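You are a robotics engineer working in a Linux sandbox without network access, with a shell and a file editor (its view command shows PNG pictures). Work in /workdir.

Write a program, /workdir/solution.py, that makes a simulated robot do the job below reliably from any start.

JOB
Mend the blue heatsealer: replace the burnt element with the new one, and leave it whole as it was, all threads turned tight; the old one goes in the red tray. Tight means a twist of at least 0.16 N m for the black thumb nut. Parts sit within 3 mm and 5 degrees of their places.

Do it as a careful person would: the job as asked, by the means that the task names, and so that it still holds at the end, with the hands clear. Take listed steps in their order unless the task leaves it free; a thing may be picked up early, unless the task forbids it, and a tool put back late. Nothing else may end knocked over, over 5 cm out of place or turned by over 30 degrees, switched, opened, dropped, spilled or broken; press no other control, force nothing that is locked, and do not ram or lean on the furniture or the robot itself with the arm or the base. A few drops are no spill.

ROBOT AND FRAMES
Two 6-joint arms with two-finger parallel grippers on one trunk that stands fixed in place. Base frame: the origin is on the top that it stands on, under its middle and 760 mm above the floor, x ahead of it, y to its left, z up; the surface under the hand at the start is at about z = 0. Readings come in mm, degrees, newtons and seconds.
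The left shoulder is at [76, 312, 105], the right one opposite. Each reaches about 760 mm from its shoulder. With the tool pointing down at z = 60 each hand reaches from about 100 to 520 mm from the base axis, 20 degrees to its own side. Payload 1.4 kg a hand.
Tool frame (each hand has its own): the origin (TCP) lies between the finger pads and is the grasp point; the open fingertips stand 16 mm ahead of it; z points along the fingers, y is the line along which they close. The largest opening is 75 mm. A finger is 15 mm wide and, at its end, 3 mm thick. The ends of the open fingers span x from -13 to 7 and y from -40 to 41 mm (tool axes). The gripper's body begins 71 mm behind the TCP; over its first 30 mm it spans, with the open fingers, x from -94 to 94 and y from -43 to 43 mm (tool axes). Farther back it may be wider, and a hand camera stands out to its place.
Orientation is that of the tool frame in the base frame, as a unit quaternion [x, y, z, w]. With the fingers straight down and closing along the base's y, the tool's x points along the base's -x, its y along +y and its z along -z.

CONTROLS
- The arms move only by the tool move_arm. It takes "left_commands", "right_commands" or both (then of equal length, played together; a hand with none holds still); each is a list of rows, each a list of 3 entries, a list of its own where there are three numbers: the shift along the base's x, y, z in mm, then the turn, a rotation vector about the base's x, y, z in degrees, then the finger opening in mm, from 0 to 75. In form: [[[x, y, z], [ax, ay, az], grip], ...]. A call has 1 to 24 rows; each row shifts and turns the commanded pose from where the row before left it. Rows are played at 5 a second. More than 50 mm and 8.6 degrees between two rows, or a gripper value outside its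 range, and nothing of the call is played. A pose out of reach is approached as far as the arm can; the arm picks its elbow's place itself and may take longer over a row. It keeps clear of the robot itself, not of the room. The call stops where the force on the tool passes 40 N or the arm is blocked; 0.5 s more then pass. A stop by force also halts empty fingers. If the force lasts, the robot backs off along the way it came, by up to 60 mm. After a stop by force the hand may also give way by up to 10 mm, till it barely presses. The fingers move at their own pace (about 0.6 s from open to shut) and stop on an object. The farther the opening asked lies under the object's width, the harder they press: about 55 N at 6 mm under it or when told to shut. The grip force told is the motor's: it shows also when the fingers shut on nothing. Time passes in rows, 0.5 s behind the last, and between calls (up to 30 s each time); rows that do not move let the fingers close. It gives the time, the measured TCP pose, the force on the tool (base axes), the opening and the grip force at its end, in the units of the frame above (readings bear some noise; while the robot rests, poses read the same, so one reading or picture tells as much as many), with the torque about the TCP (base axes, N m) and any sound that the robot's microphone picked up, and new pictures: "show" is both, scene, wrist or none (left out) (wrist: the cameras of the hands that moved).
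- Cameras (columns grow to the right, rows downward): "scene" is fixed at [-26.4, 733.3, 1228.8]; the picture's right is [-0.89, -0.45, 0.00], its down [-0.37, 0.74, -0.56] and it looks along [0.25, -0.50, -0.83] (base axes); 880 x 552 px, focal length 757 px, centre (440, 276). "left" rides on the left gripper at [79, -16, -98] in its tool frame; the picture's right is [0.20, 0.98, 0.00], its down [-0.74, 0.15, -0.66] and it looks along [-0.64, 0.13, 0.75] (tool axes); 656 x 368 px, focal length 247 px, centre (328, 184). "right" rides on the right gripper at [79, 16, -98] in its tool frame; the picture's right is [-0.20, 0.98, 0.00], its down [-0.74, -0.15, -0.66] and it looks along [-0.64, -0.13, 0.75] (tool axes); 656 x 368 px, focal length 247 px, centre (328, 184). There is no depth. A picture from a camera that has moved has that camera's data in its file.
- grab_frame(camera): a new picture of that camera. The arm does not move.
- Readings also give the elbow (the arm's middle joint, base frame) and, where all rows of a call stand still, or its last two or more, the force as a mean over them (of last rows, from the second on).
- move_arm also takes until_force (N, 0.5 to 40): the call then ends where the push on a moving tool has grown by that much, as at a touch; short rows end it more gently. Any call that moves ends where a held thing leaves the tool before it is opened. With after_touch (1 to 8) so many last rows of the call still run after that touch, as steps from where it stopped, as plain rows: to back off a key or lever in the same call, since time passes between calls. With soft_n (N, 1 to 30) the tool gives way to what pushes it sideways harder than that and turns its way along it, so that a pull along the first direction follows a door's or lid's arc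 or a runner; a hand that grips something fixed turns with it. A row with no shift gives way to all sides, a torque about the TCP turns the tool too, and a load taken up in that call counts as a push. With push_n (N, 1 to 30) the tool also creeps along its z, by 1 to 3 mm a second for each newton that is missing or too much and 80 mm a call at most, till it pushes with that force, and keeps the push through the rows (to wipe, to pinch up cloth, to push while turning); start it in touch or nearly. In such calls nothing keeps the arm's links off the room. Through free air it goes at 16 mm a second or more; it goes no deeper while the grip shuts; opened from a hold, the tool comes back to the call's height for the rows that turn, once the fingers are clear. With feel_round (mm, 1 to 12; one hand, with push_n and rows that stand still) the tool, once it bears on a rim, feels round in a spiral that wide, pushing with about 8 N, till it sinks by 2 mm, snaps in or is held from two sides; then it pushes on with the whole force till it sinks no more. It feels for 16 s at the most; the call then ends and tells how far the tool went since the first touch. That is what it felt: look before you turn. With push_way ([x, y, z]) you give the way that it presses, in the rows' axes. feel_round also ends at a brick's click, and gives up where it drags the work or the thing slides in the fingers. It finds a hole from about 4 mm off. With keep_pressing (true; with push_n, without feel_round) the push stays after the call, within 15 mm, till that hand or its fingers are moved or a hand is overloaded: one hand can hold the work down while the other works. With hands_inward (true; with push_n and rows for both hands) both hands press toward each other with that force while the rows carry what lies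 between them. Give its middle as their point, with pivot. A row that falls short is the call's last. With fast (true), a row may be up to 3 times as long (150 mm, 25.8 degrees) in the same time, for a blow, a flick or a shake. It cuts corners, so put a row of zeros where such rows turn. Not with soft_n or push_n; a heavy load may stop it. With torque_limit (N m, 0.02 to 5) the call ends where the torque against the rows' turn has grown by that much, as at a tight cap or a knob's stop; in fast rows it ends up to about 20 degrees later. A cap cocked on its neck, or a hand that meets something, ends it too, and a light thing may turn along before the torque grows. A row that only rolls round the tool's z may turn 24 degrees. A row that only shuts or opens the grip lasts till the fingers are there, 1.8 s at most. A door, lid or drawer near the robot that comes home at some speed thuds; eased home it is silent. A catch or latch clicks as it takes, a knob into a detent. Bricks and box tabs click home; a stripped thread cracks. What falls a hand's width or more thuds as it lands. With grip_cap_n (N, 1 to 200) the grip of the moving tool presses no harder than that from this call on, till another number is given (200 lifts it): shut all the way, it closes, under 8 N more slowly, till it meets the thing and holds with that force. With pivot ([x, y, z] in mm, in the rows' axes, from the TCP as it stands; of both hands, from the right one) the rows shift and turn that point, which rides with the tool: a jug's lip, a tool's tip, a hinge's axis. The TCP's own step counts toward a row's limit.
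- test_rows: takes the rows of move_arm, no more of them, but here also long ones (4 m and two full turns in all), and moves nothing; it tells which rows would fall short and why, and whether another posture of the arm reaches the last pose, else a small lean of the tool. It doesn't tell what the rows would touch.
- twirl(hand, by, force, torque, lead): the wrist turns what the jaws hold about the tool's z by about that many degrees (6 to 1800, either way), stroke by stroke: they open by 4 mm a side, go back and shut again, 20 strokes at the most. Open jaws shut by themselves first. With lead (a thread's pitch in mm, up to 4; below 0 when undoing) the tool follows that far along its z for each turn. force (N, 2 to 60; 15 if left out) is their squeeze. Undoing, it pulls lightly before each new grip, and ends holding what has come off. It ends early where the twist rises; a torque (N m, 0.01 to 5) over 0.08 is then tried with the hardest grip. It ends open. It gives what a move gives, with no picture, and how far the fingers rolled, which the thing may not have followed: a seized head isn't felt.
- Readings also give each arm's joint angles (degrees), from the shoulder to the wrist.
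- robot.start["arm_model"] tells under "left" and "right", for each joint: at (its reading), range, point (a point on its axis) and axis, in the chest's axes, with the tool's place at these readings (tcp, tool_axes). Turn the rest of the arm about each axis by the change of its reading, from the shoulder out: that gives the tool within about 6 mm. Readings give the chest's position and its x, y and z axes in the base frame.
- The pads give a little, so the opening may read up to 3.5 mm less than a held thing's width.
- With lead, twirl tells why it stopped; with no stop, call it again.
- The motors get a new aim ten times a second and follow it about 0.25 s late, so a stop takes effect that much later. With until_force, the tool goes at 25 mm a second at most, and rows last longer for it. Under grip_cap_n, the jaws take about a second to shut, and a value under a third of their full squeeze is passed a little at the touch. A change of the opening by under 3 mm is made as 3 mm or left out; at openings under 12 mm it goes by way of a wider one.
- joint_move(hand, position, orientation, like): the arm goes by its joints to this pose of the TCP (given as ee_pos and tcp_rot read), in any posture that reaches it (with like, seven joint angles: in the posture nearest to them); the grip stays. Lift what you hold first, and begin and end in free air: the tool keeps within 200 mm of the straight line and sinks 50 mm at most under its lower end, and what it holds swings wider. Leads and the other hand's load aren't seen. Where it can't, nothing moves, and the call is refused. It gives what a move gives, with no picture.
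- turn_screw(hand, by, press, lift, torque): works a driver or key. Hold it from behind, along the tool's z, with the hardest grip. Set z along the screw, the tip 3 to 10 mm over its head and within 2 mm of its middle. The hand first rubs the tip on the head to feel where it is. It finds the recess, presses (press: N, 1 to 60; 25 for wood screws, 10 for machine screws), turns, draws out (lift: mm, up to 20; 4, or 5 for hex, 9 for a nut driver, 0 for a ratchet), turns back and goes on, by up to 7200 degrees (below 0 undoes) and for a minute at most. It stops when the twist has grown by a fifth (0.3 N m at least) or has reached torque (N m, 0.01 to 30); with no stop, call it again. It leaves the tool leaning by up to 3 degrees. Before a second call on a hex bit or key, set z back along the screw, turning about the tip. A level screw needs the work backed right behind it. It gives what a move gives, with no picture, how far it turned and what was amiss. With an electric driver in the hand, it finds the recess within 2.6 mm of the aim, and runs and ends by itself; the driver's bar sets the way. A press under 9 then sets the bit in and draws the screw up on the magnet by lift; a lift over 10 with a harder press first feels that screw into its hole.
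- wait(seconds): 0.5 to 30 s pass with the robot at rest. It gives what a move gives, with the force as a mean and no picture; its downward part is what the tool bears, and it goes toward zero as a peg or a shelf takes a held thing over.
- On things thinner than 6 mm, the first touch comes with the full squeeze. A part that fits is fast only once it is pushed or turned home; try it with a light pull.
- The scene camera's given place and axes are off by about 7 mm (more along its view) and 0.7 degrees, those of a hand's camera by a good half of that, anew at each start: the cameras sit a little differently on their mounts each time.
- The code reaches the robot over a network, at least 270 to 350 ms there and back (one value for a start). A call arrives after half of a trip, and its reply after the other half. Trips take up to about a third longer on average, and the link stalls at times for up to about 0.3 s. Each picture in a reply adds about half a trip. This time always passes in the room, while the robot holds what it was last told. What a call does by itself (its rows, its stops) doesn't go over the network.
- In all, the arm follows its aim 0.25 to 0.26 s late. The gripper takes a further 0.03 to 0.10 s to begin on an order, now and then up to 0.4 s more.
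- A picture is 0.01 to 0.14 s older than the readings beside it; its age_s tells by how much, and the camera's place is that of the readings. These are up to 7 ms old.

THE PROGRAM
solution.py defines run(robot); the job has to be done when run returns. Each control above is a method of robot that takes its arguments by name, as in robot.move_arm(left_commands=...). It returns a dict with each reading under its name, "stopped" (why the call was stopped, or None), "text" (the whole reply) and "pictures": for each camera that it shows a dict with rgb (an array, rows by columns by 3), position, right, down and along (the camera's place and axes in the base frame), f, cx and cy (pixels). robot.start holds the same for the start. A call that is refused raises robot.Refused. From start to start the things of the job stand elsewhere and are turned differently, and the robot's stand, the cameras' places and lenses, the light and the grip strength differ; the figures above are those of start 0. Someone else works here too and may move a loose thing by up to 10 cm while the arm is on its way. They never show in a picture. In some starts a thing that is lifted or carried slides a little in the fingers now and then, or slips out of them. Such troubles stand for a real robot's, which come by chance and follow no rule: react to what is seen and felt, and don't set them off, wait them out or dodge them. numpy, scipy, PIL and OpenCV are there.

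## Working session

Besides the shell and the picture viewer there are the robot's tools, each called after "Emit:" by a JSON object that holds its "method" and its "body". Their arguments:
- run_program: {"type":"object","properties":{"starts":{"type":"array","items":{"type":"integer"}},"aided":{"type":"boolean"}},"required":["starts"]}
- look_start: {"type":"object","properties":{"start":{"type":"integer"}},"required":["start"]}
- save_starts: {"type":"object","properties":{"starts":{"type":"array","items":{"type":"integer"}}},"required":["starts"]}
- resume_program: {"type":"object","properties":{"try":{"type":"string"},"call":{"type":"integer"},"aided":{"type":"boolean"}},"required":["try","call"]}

Start 0 reads:
time: 0.0
left_ee_pos: [234.5, 456.0, 121.6]
left_tcp_rot: [-0.003, 1.0, -0.009, -0.005]
left_contact_force: [0.7, -0.2, 0.1]
left_torque: [0.01, -0.01, -0.02]
left_opening: 75.0
left_grip_force: 0.1
left_joint angles: [-35.8, 0.2, 0.0, 105.3, 75.6, 89.5, -35.5]
left_elbow: [77.0, 312.2, 368.9]
right_ee_pos: [396.4, -295.6, 124.1]
right_tcp_rot: [0.0, 1.0, 0.004, -0.01]
right_contact_force: [-0.1, 0.7, -0.1]
right_torque: [0.03, 0.0, 0.02]
right_opening: 75.0
right_grip_force: 0.0
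right_joint angles: [0.4, 25.5, 0.0, 73.7, 81.9, 89.5, 0.4]
right_elbow: [193.9, -299.1, 343.1]
chest position: [-0.1, 0.1, 105.1]
chest axes: [[1.0, 0.0, 0.0], [0.0, 1.0, 0.0], [0.0, 0.0, 1.0]]
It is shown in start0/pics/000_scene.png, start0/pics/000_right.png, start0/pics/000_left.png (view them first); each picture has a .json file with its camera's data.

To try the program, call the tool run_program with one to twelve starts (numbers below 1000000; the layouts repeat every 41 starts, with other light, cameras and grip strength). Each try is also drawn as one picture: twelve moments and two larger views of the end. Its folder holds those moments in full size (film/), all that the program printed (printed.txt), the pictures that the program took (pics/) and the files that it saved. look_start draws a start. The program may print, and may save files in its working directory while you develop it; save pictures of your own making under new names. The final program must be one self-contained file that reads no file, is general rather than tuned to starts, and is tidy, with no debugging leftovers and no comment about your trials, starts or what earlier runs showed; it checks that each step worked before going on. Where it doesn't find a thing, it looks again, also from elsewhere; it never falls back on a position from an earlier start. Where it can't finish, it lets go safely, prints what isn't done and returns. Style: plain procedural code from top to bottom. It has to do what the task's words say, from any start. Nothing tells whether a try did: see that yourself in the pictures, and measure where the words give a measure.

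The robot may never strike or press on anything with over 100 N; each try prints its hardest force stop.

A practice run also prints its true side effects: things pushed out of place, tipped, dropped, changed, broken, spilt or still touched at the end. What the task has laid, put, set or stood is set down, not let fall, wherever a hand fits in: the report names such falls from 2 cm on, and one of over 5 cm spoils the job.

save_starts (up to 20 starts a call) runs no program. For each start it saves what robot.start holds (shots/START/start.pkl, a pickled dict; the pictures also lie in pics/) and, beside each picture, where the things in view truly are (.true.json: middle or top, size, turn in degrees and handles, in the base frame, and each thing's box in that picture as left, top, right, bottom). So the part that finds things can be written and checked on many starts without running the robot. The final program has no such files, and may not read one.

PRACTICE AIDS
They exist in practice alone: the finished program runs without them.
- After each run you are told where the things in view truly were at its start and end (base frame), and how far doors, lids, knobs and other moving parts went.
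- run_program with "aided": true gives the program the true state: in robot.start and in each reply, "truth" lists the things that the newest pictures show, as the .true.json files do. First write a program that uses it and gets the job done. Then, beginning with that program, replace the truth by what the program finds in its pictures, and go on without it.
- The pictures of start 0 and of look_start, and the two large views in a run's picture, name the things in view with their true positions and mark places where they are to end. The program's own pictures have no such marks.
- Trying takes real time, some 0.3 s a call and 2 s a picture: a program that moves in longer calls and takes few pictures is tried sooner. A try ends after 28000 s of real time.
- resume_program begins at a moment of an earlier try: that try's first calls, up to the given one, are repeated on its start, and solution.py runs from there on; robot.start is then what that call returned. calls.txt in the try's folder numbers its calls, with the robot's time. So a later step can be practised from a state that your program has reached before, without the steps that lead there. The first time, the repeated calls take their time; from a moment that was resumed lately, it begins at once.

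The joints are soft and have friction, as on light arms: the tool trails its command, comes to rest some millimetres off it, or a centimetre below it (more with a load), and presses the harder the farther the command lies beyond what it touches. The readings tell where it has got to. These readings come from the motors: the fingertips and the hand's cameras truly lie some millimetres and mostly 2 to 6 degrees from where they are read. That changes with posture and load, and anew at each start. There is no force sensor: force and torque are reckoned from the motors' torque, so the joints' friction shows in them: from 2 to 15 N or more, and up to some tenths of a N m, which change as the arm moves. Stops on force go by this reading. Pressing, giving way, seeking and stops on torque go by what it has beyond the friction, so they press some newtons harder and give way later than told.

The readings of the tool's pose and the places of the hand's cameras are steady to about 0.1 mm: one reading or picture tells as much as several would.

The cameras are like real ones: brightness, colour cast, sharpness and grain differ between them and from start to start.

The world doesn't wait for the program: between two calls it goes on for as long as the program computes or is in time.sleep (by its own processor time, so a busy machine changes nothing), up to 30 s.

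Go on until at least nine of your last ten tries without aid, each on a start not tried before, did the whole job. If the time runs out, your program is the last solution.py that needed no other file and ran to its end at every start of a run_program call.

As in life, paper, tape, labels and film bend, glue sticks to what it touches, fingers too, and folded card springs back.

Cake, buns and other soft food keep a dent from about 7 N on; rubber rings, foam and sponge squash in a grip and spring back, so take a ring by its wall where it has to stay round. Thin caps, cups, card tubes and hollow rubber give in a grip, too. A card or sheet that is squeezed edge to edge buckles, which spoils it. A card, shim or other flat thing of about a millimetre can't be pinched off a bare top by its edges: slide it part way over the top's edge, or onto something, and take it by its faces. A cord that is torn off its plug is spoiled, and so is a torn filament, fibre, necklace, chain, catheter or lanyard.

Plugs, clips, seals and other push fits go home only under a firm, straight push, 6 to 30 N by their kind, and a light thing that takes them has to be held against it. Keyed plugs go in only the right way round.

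```bash
cd /workdir; ls -laR . | head -50; cat start0/pics/*.json; nproc; free -g; python3 -V; pip list 2>/dev/null
```

```text
.:
total 16
drwxr-xr-x  4 agent agent 4096 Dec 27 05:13 .
drwxr-xr-x 22 root  root  4096 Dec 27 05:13 ..
drwxr-xr-x  2 agent agent 4096 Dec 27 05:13 pics
drwxr-xr-x  3 agent agent 4096 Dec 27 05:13 start0

./pics:
total 8
drwxr-xr-x 2 agent agent 4096 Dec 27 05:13 .
drwxr-xr-x 4 agent agent 4096 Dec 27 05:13 ..

./start0:
total 12
drwxr-xr-x 3 agent agent 4096 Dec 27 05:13 .
drwxr-xr-x 4 agent agent 4096 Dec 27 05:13 ..
drwxr-xr-x 2 agent agent 4096 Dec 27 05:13 pics

./start0/pics:
total 1292
drwxr-xr-x 2 agent agent   4096 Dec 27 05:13 .
drwxr-xr-x 3 agent agent   4096 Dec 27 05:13 ..
-rw-r--r-- 1 agent agent    195 Jan  1  1970 000_left.json
-rw-r--r-- 1 agent agent 273852 Jan  1  1970 000_left.png
-rw-r--r-- 1 agent agent    197 Jan  1  1970 000_right.json
-rw-r--r-- 1 agent agent 305518 Jan  1  1970 000_right.png
-rw-r--r-- 1 agent agent    196 Jan  1  1970 000_scene.json
-rw-r--r-- 1 agent agent 716857 Jan  1  1970 000_scene.png
{"position": [157.7, 441.0, 220.9], "right": [-0.2074, 0.9782, -0.0148], "down": [0.7459, 0.1679, 0.6446], "along": [0.633, 0.1226, -0.7644], "f": 246.6, "cx": 328.0, "cy": 184.0, "age_s": 0.014}{"position": [320.7, -280.2, 224.0], "right": [0.2043, 0.9789, 0.0041], "down": [0.7514, -0.1595, 0.6403], "along": [0.6274, -0.1277, -0.7681], "f": 246.6, "cx": 328.0, "cy": 184.0, "age_s": 0.021}{"position": [-26.4, 733.3, 1228.8], "right": [-0.8939, -0.4482, 0.0], "down": [-0.3709, 0.7398, -0.5613], "along": [0.2516, -0.5018, -0.8276], "f": 756.8, "cx": 440.0, "cy": 276.0, "age_s": 0.04}2
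               total        used        free      shared  buff/cache   available
Mem:               3           0           3           0           0           3
Swap:              0           0           0
Python 3.13.15
```

View /workdir/start0/pics/000_scene.png

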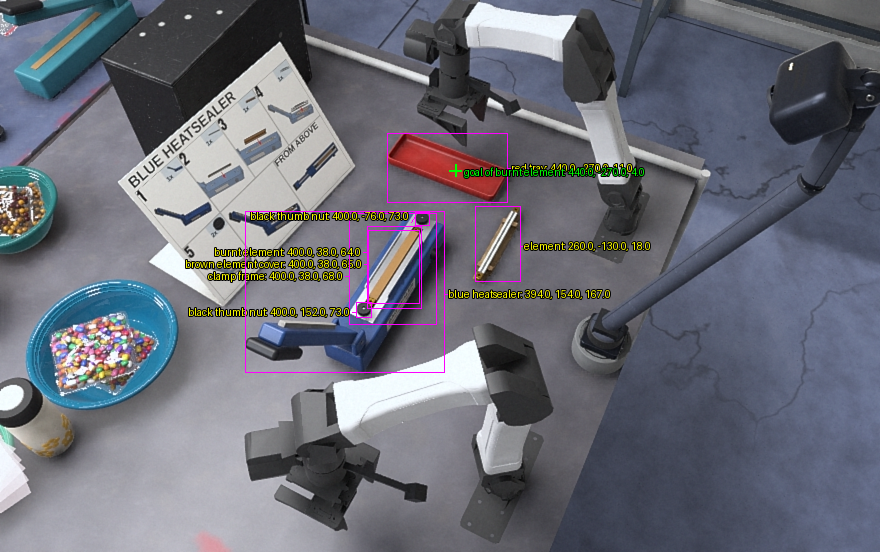

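View /workdir/start0/pics/000_right.png

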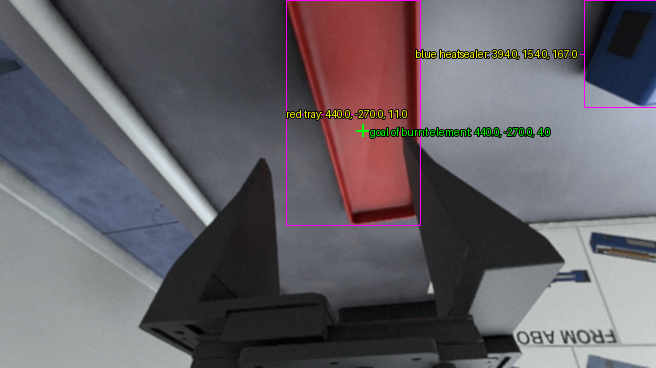

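View /workdir/start0/pics/000_left.png

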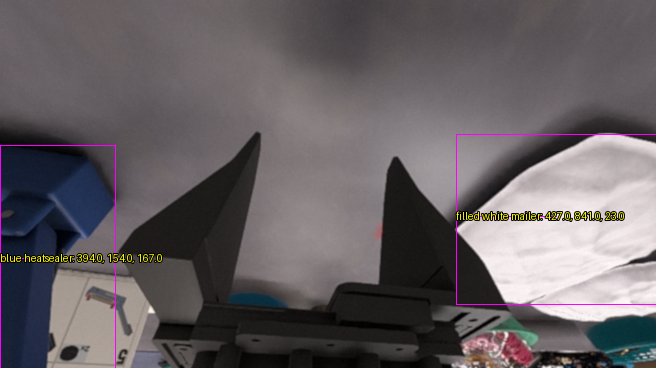

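Emit:
{"method": "save_starts", "body": {"starts": [0,1,2,3,4,5,6,7,8,9,10,11,12,13,14,15,16,17,18,19]}}

```text
shots/0: start.pkl, pics/000_scene.true.json, pics/000_right.true.json, pics/000_left.true.json
shots/1: start.pkl, pics/000_scene.true.json, pics/000_right.true.json, pics/000_left.true.json
shots/2: start.pkl, pics/000_scene.true.json, pics/000_right.true.json, pics/000_left.true.json
shots/3: start.pkl, pics/000_scene.true.json, pics/000_right.true.json, pics/000_left.true.json
shots/4: start.pkl, pics/000_scene.true.json, pics/000_right.true.json, pics/000_left.true.json
shots/5: start.pkl, pics/000_scene.true.json, pics/000_right.true.json, pics/000_left.true.json
shots/6: start.pkl, pics/000_scene.true.json, pics/000_right.true.json, pics/000_left.true.json
shots/7: start.pkl, pics/000_scene.true.json, pics/000_right.true.json, pics/000_left.true.json
shots/8: start.pkl, pics/000_scene.true.json, pics/000_right.true.json, pics/000_left.true.json
shots/9: start.pkl, pics/000_scene.true.json, pics/000_right.true.json, pics/000_left.true.json
shots/10: start.pkl, pics/000_scene.true.json, pics/000_right.true.json, pics/000_left.true.json
shots/11: start.pkl, pics/000_scene.true.json, pics/000_right.true.json, pics/000_left.true.json
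shots/12: start.pkl, pics/000_scene.true.json, pics/000_right.true.json, pics/000_left.true.json
shots/13: start.pkl, pics/000_scene.true.json, pics/000_right.true.json, pics/000_left.true.json
shots/14: start.pkl, pics/000_scene.true.json, pics/000_right.true.json, pics/000_left.true.json
shots/15: start.pkl, pics/000_scene.true.json, pics/000_right.true.json, pics/000_left.true.json
shots/16: start.pkl, pics/000_scene.true.json, pics/000_right.true.json, pics/000_left.true.json
shots/17: start.pkl, pics/000_scene.true.json, pics/000_right.true.json, pics/000_left.true.json
shots/18: start.pkl, pics/000_scene.true.json, pics/000_right.true.json, pics/000_left.true.json
shots/19: start.pkl, pics/000_scene.true.json, pics/000_right.true.json, pics/000_left.true.json
```

```bash
cd /workdir; ls -R shots/0; cat shots/0/pics/000_scene.true.json; python3 -c "
import pickle
d=pickle.load(open('shots/0/start.pkl','rb'))
for k,v in d.items():
    if k=='pictures':
        for c,p in v.items(): print(c,{a:(b if a!='rgb' else b.shape) for a,b in p.items()})
    else: print(k,v)
"; python3 -c "import numpy, scipy, cv2, PIL; print(numpy.__version__, scipy.__version__, cv2.__version__, PIL.__version__)"; python3 -c "import matplotlib" ; which gcc g++ cc
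```

```text
shots/0:
pics
start.pkl

shots/0/pics:
000_left.json
000_left.png
000_left.true.json
000_right.json
000_right.png
000_right.true.json
000_scene.json
000_scene.png
000_scene.true.json
{"time_s": 0.0, "things": [{"name": "element", "centre": [260.0, -130.0, 18.0], "size": [196.0, 12.0, 8.0], "yaw": -90.0, "tilt": 0, "foot_top_z": [14.0, 22.0], "box": [475, 206, 520, 281]}, {"name": "brown element cover", "centre": [400.0, 38.0, 65.0], "size": [168.0, 40.0, 10.0], "yaw": -90.0, "tilt": 0, "foot_top_z": [60.0, 70.0], "box": [368, 230, 419, 303]}, {"name": "clamp frame", "centre": [400.0, 38.0, 68.0], "size": [254.0, 48.0, 12.0], "yaw": -90.0, "tilt": 0, "foot_top_z": [62.0, 74.0], "box": [349, 213, 436, 324]}, {"name": "black thumb nut", "centre": [400.0, 152.0, 73.0], "size": [26.0, 26.0, 16.0], "yaw": -90.0, "tilt": 0, "foot_top_z": [65.0, 81.0], "box": [356, 302, 371, 317]}, {"name": "black thumb nut", "centre": [400.0, -76.0, 73.0], "size": [26.0, 26.0, 16.0], "yaw": -90.0, "tilt": 0, "foot_top_z": [65.0, 81.0], "box": [415, 212, 429, 225]}, {"name": "burnt element", "centre": [400.0, 38.0, 64.0], "size": [196.0, 12.0, 8.0], "yaw": -90.0, "tilt": 0, "foot_top_z": [60.0, 68.0], "box": [367, 226, 421, 308]}, {"name": "scrap tray", "top": [440.0, -270.0, 4.0], "size": [244.0, 79.0], "yaw": 0.0}, {"name": "red tray", "centre": [440.0, -270.0, 11.0], "size": [250.0, 85.0, 22.0], "yaw": 0.0, "tilt": 0, "foot_top_z": [0.0, 22.0], "box": [387, 133, 507, 202]}, {"name": "blue heatsealer", "centre": [394.0, 154.0, 167.0], "size": [497.0, 92.0, 334.0], "yaw": -90.0, "tilt": 0, "foot_top_z": [0.0, 334.0], "box": [245, 211, 444, 372]}, {"name": "filled white mailer", "centre": [427.0, 841.0, 23.0], "size": [306.0, 400.0, 46.0], "yaw": 90.0, "tilt": 0, "foot_top_z": [0.0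, 47.0]}]}stopped None
text time: 0.0
left_ee_pos: [234.5, 456.0, 121.6]
left_tcp_rot: [-0.003, 1.0, -0.009, -0.005]
left_contact_force: [0.7, -0.2, 0.1]
left_torque: [0.01, -0.01, -0.02]
left_opening: 75.0
left_grip_force: 0.1
left_joint angles: [-35.8, 0.2, 0.0, 105.3, 75.6, 89.5, -35.5]
left_elbow: [77.0, 312.2, 368.9]
right_ee_pos: [396.4, -295.6, 124.1]
right_tcp_rot: [0.0, 1.0, 0.004, -0.01]
right_contact_force: [-0.1, 0.7, -0.1]
right_torque: [0.03, 0.0, 0.02]
right_opening: 75.0
right_grip_force: 0.0
right_joint angles: [0.4, 25.5, 0.0, 73.7, 81.9, 89.5, 0.4]
right_elbow: [193.9, -299.1, 343.1]
chest position: [-0.1, 0.1, 105.1]
chest axes: [[1.0, 0.0, 0.0], [0.0, 1.0, 0.0], [0.0, 0.0, 1.0]]
time 0.0
left_ee_pos [234.5, 456.0, 121.6]
left_tcp_rot [-0.003, 1.0, -0.009, -0.005]
left_contact_force [0.7, -0.2, 0.1]
left_torque [0.01, -0.01, -0.02]
left_opening 75.0
left_grip_force 0.1
left_joint angles [-35.8, 0.2, 0.0, 105.3, 75.6, 89.5, -35.5]
left_elbow [77.0, 312.2, 368.9]
right_ee_pos [396.4, -295.6, 124.1]
right_tcp_rot [0.0, 1.0, 0.004, -0.01]
right_contact_force [-0.1, 0.7, -0.1]
right_torque [0.03, 0.0, 0.02]
right_opening 75.0
right_grip_force 0.0
right_joint angles [0.4, 25.5, 0.0, 73.7, 81.9, 89.5, 0.4]
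right_elbow [193.9, -299.1, 343.1]
chest position [-0.1, 0.1, 105.1]
chest axes [[1.0, 0.0, 0.0], [0.0, 1.0, 0.0], [0.0, 0.0, 1.0]]
scene {'position': array([ -26.4,  733.3, 1228.8]), 'right': array([-0.8939, -0.4482,  0.    ]), 'down': array([-0.3709,  0.7398, -0.5613]), 'along': array([ 0.2516, -0.5018, -0.8276]), 'f': 756.8, 'cx': 440.0, 'cy': 276.0, 'age_s': 0.04, 'rgb': (552, 880, 3)}
right {'position': array([ 320.7, -280.2,  224. ]), 'right': array([0.2043, 0.9789, 0.0041]), 'down': array([ 0.7514, -0.1595,  0.6403]), 'along': array([ 0.6274, -0.1277, -0.7681]), 'f': 246.6, 'cx': 328.0, 'cy': 184.0, 'age_s': 0.021, 'rgb': (368, 656, 3)}
left {'position': array([157.7, 441. , 220.9]), 'right': array([-0.2074,  0.9782, -0.0148]), 'down': array([0.7459, 0.1679, 0.6446]), 'along': array([ 0.633 ,  0.1226, -0.7644]), 'f': 246.6, 'cx': 328.0, 'cy': 184.0, 'age_s': 0.014, 'rgb': (368, 656, 3)}
arm_model {'left': {'at': [-35.85, 0.18, 0.0, 105.31, 75.61, 89.54, -35.55], 'range': [[-148.0, 173.0], [-88.0, 118.0], [0.0, 0.0], [2.0, 175.0], [-88.0, 88.0], [2.0, 178.0], [-118.0, 118.0]], 'point': [[60.0, 300.0, -40.9], [76.2, 311.7, 0.0], [76.2, 311.7, 0.0], [76.9, 312.2, 264.0], [281.3, 459.8, 256.4], [312.1, 482.2, 181.7], [279.7, 458.4, 147.1]], 'axis': [[0.0, 0.0, -1.0], [-0.5856, 0.8106, 0.0], [0.0, 0.0, 0.0], [-0.5856, 0.8106, 0.0], [-0.5856, 0.8106, 0.0], [0.8104, 0.5855, -0.0193], [0.0109, 0.0179, 0.9998]], 'slides': [False, False, False, False, False, False, False], 'tcp': [234.3, 455.8, 16.6], 'tool_axes': [[-0.9999, -0.0052, 0.011], [-0.0054, 0.9998, -0.0178], [-0.0109, -0.0179, -0.9998]]}, 'right': {'at': [0.43, 25.51, 0.0, 73.65, 81.92, 89.55, 0.44], 'range': [[-148.0, 173.0], [-88.0, 118.0], [0.0, 0.0], [2.0, 175.0], [-88.0, 88.0], [2.0, 178.0], [-118.0, 118.0]],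 'point': [[60.0, -300.0, -40.9], [80.0, -299.8, 0.0], [80.0, -299.8, 0.0], [193.7, -299.0, 238.3], [445.1, -297.1, 258.5], [483.2, -296.8, 183.8], [443.1, -296.9, 149.2]], 'axis': [[0.0, 0.0, 1.0], [-0.0075, 1.0, 0.0], [0.0, 0.0, 0.0], [-0.0075, 1.0, 0.0], [-0.0075, 1.0, 0.0], [-0.9998, -0.0075, 0.0188], [-0.0189, 0.0078, -0.9998]], 'slides': [False, False, False, False, False, False, False], 'tcp': [396.6, -295.8, 19.1], 'tool_axes': [[-0.9998, 0.0003, 0.0189], [0.0004, 1.0, 0.0077], [-0.0189, 0.0078, -0.9998]]}}
2.3.5 1.16.1 4.12.0 12.3.0Traceback (most recent call last):
  File "<string>", line 1, in <module>
    import matplotlib
ModuleNotFoundError: No module named 'matplotlib'
which: no gcc in (/usr/local/sbin:/usr/local/bin:/usr/sbin:/usr/bin:/sbin:/bin)
which: no g++ in (/usr/local/sbin:/usr/local/bin:/usr/sbin:/usr/bin:/sbin:/bin)
which: no cc in (/usr/local/sbin:/usr/local/bin:/usr/sbin:/usr/bin:/sbin:/bin)
```

Emit:
{"method": "save_starts", "body": {"starts": [20,21,22,23,24,25,26,27,28,29,30,31,32,33,34,35,36,37,38,39]}}

```text
shots/20: start.pkl, pics/000_scene.true.json, pics/000_right.true.json, pics/000_left.true.json
shots/21: start.pkl, pics/000_scene.true.json, pics/000_right.true.json, pics/000_left.true.json
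shots/22: start.pkl, pics/000_scene.true.json, pics/000_right.true.json, pics/000_left.true.json
shots/23: start.pkl, pics/000_scene.true.json, pics/000_right.true.json, pics/000_left.true.json
shots/24: start.pkl, pics/000_scene.true.json, pics/000_right.true.json, pics/000_left.true.json
shots/25: start.pkl, pics/000_scene.true.json, pics/000_right.true.json, pics/000_left.true.json
shots/26: start.pkl, pics/000_scene.true.json, pics/000_right.true.json, pics/000_left.true.json
shots/27: start.pkl, pics/000_scene.true.json, pics/000_right.true.json, pics/000_left.true.json
shots/28: start.pkl, pics/000_scene.true.json, pics/000_right.true.json, pics/000_left.true.json
shots/29: start.pkl, pics/000_scene.true.json, pics/000_right.true.json, pics/000_left.true.json
shots/30: start.pkl, pics/000_scene.true.json, pics/000_right.true.json, pics/000_left.true.json
shots/31: start.pkl, pics/000_scene.true.json, pics/000_right.true.json, pics/000_left.true.json
shots/32: start.pkl, pics/000_scene.true.json, pics/000_right.true.json, pics/000_left.true.json
shots/33: start.pkl, pics/000_scene.true.json, pics/000_right.true.json, pics/000_left.true.json
shots/34: start.pkl, pics/000_scene.true.json, pics/000_right.true.json, pics/000_left.true.json
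shots/35: start.pkl, pics/000_scene.true.json, pics/000_right.true.json, pics/000_left.true.json
shots/36: start.pkl, pics/000_scene.true.json, pics/000_right.true.json, pics/000_left.true.json
shots/37: start.pkl, pics/000_scene.true.json, pics/000_right.true.json, pics/000_left.true.json
shots/38: start.pkl, pics/000_scene.true.json, pics/000_right.true.json, pics/000_left.true.json
shots/39: start.pkl, pics/000_scene.true.json, pics/000_right.true.json, pics/000_left.true.json
```

```bash
cd /workdir; cat > tt.py <<'E'
import json,pickle,numpy as np
for s in range(40):
    t=json.load(open(f'shots/{s}/pics/000_scene.true.json'))['things']
    d=pickle.load(open(f'shots/{s}/start.pkl','rb'))
    print(s,'L',d['left_ee_pos'],'R',d['right_ee_pos'],'cam',d['pictures']['scene']['position'],d['pictures']['scene']['f'], d['chest position'])
    for x in t:
        if x['name']=='scrap tray': continue
        print('    ',x['name'],x.get('centre'),x['size'],x['yaw'],x.get('tilt'),x.get('box'))
E
python3 tt.py | head -130
```

```text
0 L [234.5, 456.0, 121.6] R [396.4, -295.6, 124.1] cam [ -26.4  733.3 1228.8] 756.8 [-0.1, 0.1, 105.1]
     element [260.0, -130.0, 18.0] [196.0, 12.0, 8.0] -90.0 0 [475, 206, 520, 281]
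     brown element cover [400.0, 38.0, 65.0] [168.0, 40.0, 10.0] -90.0 0 [368, 230, 419, 303]
     clamp frame [400.0, 38.0, 68.0] [254.0, 48.0, 12.0] -90.0 0 [349, 213, 436, 324]
     black thumb nut [400.0, 152.0, 73.0] [26.0, 26.0, 16.0] -90.0 0 [356, 302, 371, 317]
     black thumb nut [400.0, -76.0, 73.0] [26.0, 26.0, 16.0] -90.0 0 [415, 212, 429, 225]
     burnt element [400.0, 38.0, 64.0] [196.0, 12.0, 8.0] -90.0 0 [367, 226, 421, 308]
     red tray [440.0, -270.0, 11.0] [250.0, 85.0, 22.0] 0.0 0 [387, 133, 507, 202]
     blue heatsealer [394.0, 154.0, 167.0] [497.0, 92.0, 334.0] -90.0 0 [245, 211, 444, 372]
     filled white mailer [427.0, 841.0, 23.0] [306.0, 400.0, 46.0] 90.0 0 None
1 L [237.5, 458.4, 127.9] R [397.2, -295.7, 124.4] cam [-108.5  582.9  886.4] 622.6 [0.0, 0.2, 105.0]
     element [260.0, -130.0, 18.0] [196.0, 12.0, 8.0] -90.0 0 [443, 217, 502, 287]
     brown element cover [400.0, 38.0, 65.0] [168.0, 40.0, 10.0] -90.0 0 [320, 226, 388, 294]
     clamp frame [400.0, 38.0, 68.0] [254.0, 48.0, 12.0] -90.0 0 [296, 211, 409, 308]
     black thumb nut [400.0, 152.0, 73.0] [26.0, 26.0, 16.0] -90.0 0 [303, 290, 320, 306]
     black thumb nut [400.0, -76.0, 73.0] [26.0, 26.0, 16.0] -90.0 0 [387, 209, 401, 223]
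     burnt element [400.0, 38.0, 64.0] [196.0, 12.0, 8.0] -90.0 0 [318, 223, 392, 299]
     red tray [440.0, -270.0, 11.0] [250.0, 85.0, 22.0] 0.0 0 [377, 143, 494, 213]
     leaflet [594.0, 18.0, 133.0] [420.0, 193.0, 265.0] -94.0 0 [124, 53, 393, 326]
     blue heatsealer [394.0, 154.0, 167.0] [497.0, 92.0, 334.0] -90.0 0 [118, 210, 418, 325]
     filled white mailer [427.0, 841.0, 23.0] [306.0, 400.0, 46.0] 90.0 0 None
2 L [237.1, 458.1, 120.9] R [396.6, -295.9, 124.2] cam [-96.3 479.8 959.3] 594.8 [0.1, -0.1, 105.1]
     element [260.0, -130.0, 18.0] [196.0, 12.0, 8.0] -90.0 0 [435, 215, 496, 284]
     brown element cover [400.0, 38.0, 65.0] [168.0, 40.0, 10.0] -90.0 0 [320, 224, 386, 291]
     clamp frame [400.0, 38.0, 68.0] [254.0, 48.0, 12.0] -90.0 0 [298, 209, 406, 311]
     black thumb nut [400.0, 152.0, 73.0] [26.0, 26.0, 16.0] -90.0 0 [304, 288, 319, 303]
     black thumb nut [400.0, -76.0, 73.0] [26.0, 26.0, 16.0] -90.0 0 [385, 208, 399, 221]
     burnt element [400.0, 38.0, 64.0] [196.0, 12.0, 8.0] -90.0 0 [317, 221, 389, 296]
     red tray [440.0, -270.0, 11.0] [250.0, 85.0, 22.0] 0.0 0 [378, 134, 491, 208]
     leaflet [594.0, 11.0, 133.0] [420.0, 193.0, 265.0] -82.0 0 [152, 47, 384, 307]
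     blue heatsealer [394.0, 154.0, 167.0] [497.0, 92.0, 334.0] -90.0 0 [127, 206, 414, 355]
     filled white mailer [427.0, 841.0, 23.0] [306.0, 400.0, 46.0] 90.0 0 [0, 522, 35, 552]
3 L [237.8, 459.1, 121.5] R [396.5, -295.5, 124.2] cam [-206.  651. 1222.] 758.3 [-0.3, -0.1, 105.0]
     element [260.0, -130.0, 18.0] [196.0, 12.0, 8.0] -90.0 0 [460, 234, 521, 301]
     brown element cover [400.0, 38.0, 65.0] [168.0, 40.0, 10.0] -90.0 0 [349, 242, 413, 305]
     clamp frame [400.0, 38.0, 68.0] [254.0, 48.0, 12.0] -90.0 0 [328, 226, 433, 324]
     black thumb nut [400.0, 152.0, 73.0] [26.0, 26.0, 16.0] -90.0 0 [335, 302, 349, 317]
     black thumb nut [400.0, -76.0, 73.0] [26.0, 26.0, 16.0] -90.0 0 [413, 226, 426, 239]
     burnt element [400.0, 38.0, 64.0] [196.0, 12.0, 8.0] -90.0 0 [347, 239, 417, 309]
     red tray [440.0, -270.0, 11.0] [250.0, 85.0, 22.0] 0.0 0 [405, 149, 518, 227]
     blue heatsealer [394.0, 154.0, 167.0] [497.0, 92.0, 334.0] -90.0 0 [196, 224, 440, 357]
     leaflet [687.0, 21.0, 133.0] [420.0, 193.0, 265.0] -87.0 0 [155, 55, 381, 305]
     filled white mailer [427.0, 841.0, 23.0] [306.0, 400.0, 46.0] 90.0 0 [0, 492, 113, 552]
4 L [386.6, 220.6, 129.2] R [398.2, -295.4, 124.2] cam [ 105.5    8.8 1017.6] 584.8 [-0.1, -0.2, 105.0]
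     element [260.0, -80.0, 18.0] [196.0, 12.0, 8.0] -90.0 0 [432, 316, 547, 327]
     brown element cover [400.0, 88.0, 65.0] [168.0, 40.0, 10.0] -90.0 0 [338, 231, 438, 246]
     clamp frame [400.0, 88.0, 68.0] [254.0, 48.0, 12.0] -90.0 0 [313, 222, 463, 255]
     black thumb nut [400.0, 202.0, 73.0] [26.0, 26.0, 16.0] -90.0 0 [311, 231, 327, 247]
     black thumb nut [400.0, -26.0, 73.0] [26.0, 26.0, 16.0] -90.0 0 [448, 226, 463, 243]
     burnt element [400.0, 88.0, 64.0] [196.0, 12.0, 8.0] -90.0 0 [330, 233, 446, 245]
     blue heatsealer [394.0, 204.0, 167.0] [497.0, 92.0, 334.0] -90.0 0 [81, 167, 467, 273]
     red tray [440.0, -220.0, 11.0] [250.0, 85.0, 22.0] 0.0 0 [532, 154, 592, 290]
     leaflet [732.0, 31.0, 133.0] [420.0, 193.0, 265.0] -102.0 0 [290, 0, 550, 145]
5 L [237.5, 458.6, 127.7] R [398.5, -296.5, 128.8] cam [ 193.2  177.5 1102.7] 705.1 [0.1, 0.0, 105.0]
     element [260.0, -130.0, 18.0] [196.0, 12.0, 8.0] -90.0 0 [482, 226, 556, 329]
     brown element cover [400.0, 38.0, 65.0] [168.0, 40.0, 10.0] -90.0 0 [344, 259, 420, 356]
     clamp frame [400.0, 38.0, 68.0] [254.0, 48.0, 12.0] -90.0 0 [319, 232, 444, 386]
     black thumb nut [400.0, 152.0, 73.0] [26.0, 26.0, 16.0] -90.0 0 [327, 359, 346, 378]
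     black thumb nut [400.0, -76.0, 73.0] [26.0, 26.0, 16.0] -90.0 0 [417, 236, 435, 254]
     burnt element [400.0, 38.0, 64.0] [196.0, 12.0, 8.0] -90.0 0 [341, 253, 423, 363]
     red tray [440.0, -270.0, 11.0] [250.0, 85.0, 22.0] 0.0 0 [400, 95, 549, 211]
     blue heatsealer [394.0, 154.0, 167.0] [497.0, 92.0, 334.0] -90.0 0 [141, 226, 453, 545]
     leaflet [722.0, -49.0, 133.0] [420.0, 193.0, 265.0] -98.0 0 [61, 0, 388, 294]
     filled white mailer [427.0, 841.0, 23.0] [306.0, 400.0, 46.0] 90.0 0 None
6 L [387.8, 222.3, 126.1] R [397.0, -296.0, 124.3] cam [ -21.5 -844.4  404.7] 758.3 [-0.2, 0.0, 105.2]
     element [210.0, -130.0, 18.0] [196.0, 12.0, 8.0] -90.0 0 [379, 360, 439, 446]
     brown element cover [350.0, 38.0, 65.0] [168.0, 40.0, 10.0] -90.0 0 [435, 270, 492, 318]
     clamp frame [350.0, 38.0, 68.0] [254.0, 48.0, 12.0] -90.0 0 [419, 264, 522, 332]
     black thumb nut [350.0, 152.0, 73.0] [26.0, 26.0, 16.0] -90.0 0 [424, 255, 442, 269]
     black thumb nut [350.0, -76.0, 73.0] [26.0, 26.0, 16.0] -90.0 0 [488, 307, 510, 325]
     burnt element [350.0, 38.0, 64.0] [196.0, 12.0, 8.0] -90.0 0 [433, 269, 489, 320]
     red tray [390.0, -270.0, 11.0] [250.0, 85.0, 22.0] 0.0 0 [488, 388, 741, 489]
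     blue heatsealer [344.0, 154.0, 167.0] [497.0, 92.0, 334.0] -90.0 0 [366, 70, 534, 378]
     leaflet [554.0, 16.0, 133.0] [420.0, 193.0, 265.0] -91.0 0 [481, 116, 761, 399]
     bead basin [726.0, 406.0, 36.0] [255.0, 255.0, 72.0] -84.0 0 [504, 193, 528, 219]
7 L [237.3, 458.2, 121.4] R [396.9, -295.5, 124.2] cam [ 42.4 580.7 959.6] 564.8 [0.1, 0.2, 105.0]
     element [260.0, -130.0, 18.0] [196.0, 12.0, 8.0] -90.0 0 [459, 201, 498, 271]
     brown element cover [400.0, 38.0, 65.0] [168.0, 40.0, 10.0] -90.0 0 [358, 226, 405, 295]
     clamp frame [400.0, 38.0, 68.0] [254.0, 48.0, 12.0] -90.0 0 [340, 210, 421, 315]
     black thumb nut [400.0, 152.0, 73.0] [26.0, 26.0, 16.0] -90.0 0 [347, 295, 362, 309]
     black thumb nut [400.0, -76.0, 73.0] [26.0, 26.0, 16.0] -90.0 0 [401, 208, 414, 221]
     burnt element [400.0, 38.0, 64.0] [196.0, 12.0, 8.0] -90.0 0 [357, 222, 407, 300]
     red tray [440.0, -270.0, 11.0] [250.0, 85.0, 22.0] 0.0 0 [374, 140, 485, 199]
     blue heatsealer [394.0, 154.0, 167.0] [497.0, 92.0, 334.0] -90.0 0 [220, 209, 429, 363]
     leaflet [642.0, 30.0, 133.0] [420.0, 193.0, 265.0] -94.0 0 [142, 70, 375, 321]
     filled white mailer [427.0, 841.0, 23.0] [306.0, 400.0, 46.0] 90.0 0 None
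8 L [396.1, 297.7, 137.7] R [397.4, -295.5, 124.1] cam [-90.8 445.5 898.7] 758.3 [-0.0, -0.1, 104.9]
     element [210.0, -230.0, 18.0] [196.0, 12.0, 8.0] -90.0 0 [464, 292, 531, 386]
     brown element cover [350.0, -62.0, 65.0] [168.0, 40.0, 10.0] -90.0 0 [313, 314, 393, 407]
     clamp frame [350.0, -62.0, 68.0] [254.0, 48.0, 12.0] -90.0 0 [285, 294, 418, 435]
     black thumb nut [350.0, 52.0, 73.0] [26.0, 26.0, 16.0] -90.0 0 [294, 404, 315, 425]
     black thumb nut [350.0, -176.0, 73.0] [26.0, 26.0, 16.0] -90.0 0 [390, 292, 408, 309]
     burnt element [350.0, -62.0, 64.0] [196.0, 12.0, 8.0] -90.0 0 [311, 310, 397, 414]
     red tray [390.0, -370.0, 11.0] [250.0, 85.0, 22.0] 0.0 0 [371, 204, 517, 287]
     leaflet [542.0, -80.0, 133.0] [420.0, 193.0, 265.0] -97.0 0 [61, 110, 397, 425]
     blue heatsealer [344.0, 54.0, 167.0] [497.0, 92.0, 334.0] -90.0 0 [139, 292, 429, 504]
     bead basin [726.0, 306.0, 36.0] [255.0, 255.0, 72.0] -84.0 0 [0, 464, 16, 501]
     bag of mixed beads [726.0, 306.0, 20.0] [119.0, 116.0, 32.0] 90.0 0 [0, 446, 14, 475]
     bag of mixed beads [737.0, 324.0, 55.0] [135.0, 131.0, 32.0] 140.0 3 None
     cream flask [722.0, 472.0, 73.0] [71.0, 71.0, 146.0] 90.0 0 None
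     filled white mailer [377.0, 741.0, 23.0] [306.0, 400.0, 46.0] 90.0 0 None
9 L [398.0, 296.8, 141.2] R [396.7, -295.5, 124.5] cam [-58.4 460.8 877.3] 758.3 [0.1, -0.0, 105.1]
     element [210.0, -230.0, 18.0] [196.0, 12.0, 8.0] -90.0 0 [454, 285, 517, 378]
     brown element cover [350.0, -62.0, 65.0] [168.0, 40.0, 10.0] -90.0 0 [304, 308, 382, 400]
     clamp frame [350.0, -62.0, 68.0] [254.0, 48.0, 12.0] -90.0 0 [276, 288, 405, 429]
     black thumb nut [350.0, 52.0, 73.0] [26.0, 26.0, 16.0] -90.0 0 [285, 398, 307, 419]
     black thumb nut [350.0, -176.0, 73.0] [26.0, 26.0, 16.0] -90.0 0 [378, 285, 396, 302]
     burnt element [350.0, -62.0, 64.0] [196.0, 12.0, 8.0] -90.0 0 [302, 303, 385, 407]
     red tray [390.0, -370.0, 11.0] [250.0, 85.0, 22.0] 0.0 0 [352, 202, 502, 281]
     leaflet [647.0, -144.0, 133.0] [420.0, 193.0, 265.0] -93.0 0 [31, 65, 345, 389]
     blue heatsealer [344.0, 54.0, 167.0] [497.0, 92.0, 334.0] -90.0 0 [250, 286, 416, 483]
     bead basin [726.0, 306.0, 36.0] [255.0, 255.0, 72.0] -84.0 0 None
     bag of mixed beads [726.0, 306.0, 20.0] [119.0, 116.0, 32.0] 90.0 0 None
     bag of mixed beads [737.0, 324.0, 55.0] [135.0, 131.0, 32.0] 140.0 3 None
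     cream flask [722.0, 472.0, 73.0] [71.0, 71.0, 146.0] 90.0 0 None
10 L [237.5, 458.2, 127.7] R [396.2, -295.5, 124.5] cam [126.5 714.  818.4] 579.0 [0.2, 0.0, 105.2]
     element [260.0, -130.0, 18.0] [196.0, 12.0, 8.0] -90.0 0 [486, 207, 514, 275]
     brown element cover [400.0, 38.0, 65.0] [168.0, 40.0, 10.0] -90.0 0 [384, 232, 425, 302]
     clamp frame [400.0, 38.0, 68.0] [254.0, 48.0, 12.0] -90.0 0 [368, 218, 439, 322]
     black thumb nut [400.0, 152.0, 73.0] [26.0, 26.0, 16.0] -90.0 0 [375, 300, 391, 316]
     black thumb nut [400.0, -76.0, 73.0] [26.0, 26.0, 16.0] -90.0 0 [419, 215, 432, 227]
     burnt element [400.0, 38.0, 64.0] [196.0, 12.0, 8.0] -90.0 0 [385, 229, 426, 306]
     red tray [440.0, -270.0, 11.0] [250.0, 85.0, 22.0] 0.0 0 [377, 160, 494, 208]
     blue heatsealer [394.0, 154.0, 167.0] [497.0, 92.0, 334.0] -90.0 0 [267, 218, 447, 372]
     leaflet [727.0, -52.0, 133.0] [420.0, 193.0, 265.0] -103.0 0 [125, 57, 369, 308]
     filled white mailer [427.0, 841.0, 23.0] [306.0, 400.0, 46.0] 90.0 0 None
11 L [237.0, 458.4, 130.3] R [397.1, -295.6, 124.4] cam [  68.5   98.  1084.6] 758.3 [0.1, -0.2, 105.1]
     element [260.0, -130.0, 18.0] [196.0, 12.0, 8.0] -90.0 0 [439, 307, 554, 387]
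     brown element cover [400.0, 38.0, 65.0] [168.0, 40.0, 10.0] -90.0 0 [289, 285, 398, 360]
     clamp frame [400.0, 38.0, 68.0] [254.0, 48.0, 12.0] -90.0 0 [257, 262, 429, 386]Traceback (most recent call last):
  File "/workdir/tt.py", line 8, in <module>
    print('    ',x['name'],x.get('centre'),x['size'],x['yaw'],x.get('tilt'),x.get('box'))
    ~~~~~^^^^^^^^^^^^^^^^^^^^^^^^^^^^^^^^^^^^^^^^^^^^^^^^^^^^^^^^^^^^^^^^^^^^^^^^^^^^^^^^
BrokenPipeError: [Errno 32] Broken pipe
```

```bash
cd /workdir; mkdir -p v; python3 -c "
from PIL import Image
im=Image.open('shots/0/pics/000_scene.png')
im.crop((100,30,540,390)).resize((1540,1260),Image.LANCZOS).save('v/a.png')
W=Image.new('RGB',(880*2,552*3))
for i in range(6):
    W.paste(Image.open(f'shots/{i+1}/pics/000_scene.png'),((i%2)*880,(i//2)*552))
W.save('v/b.png')
"
```

```text
(no output)
```

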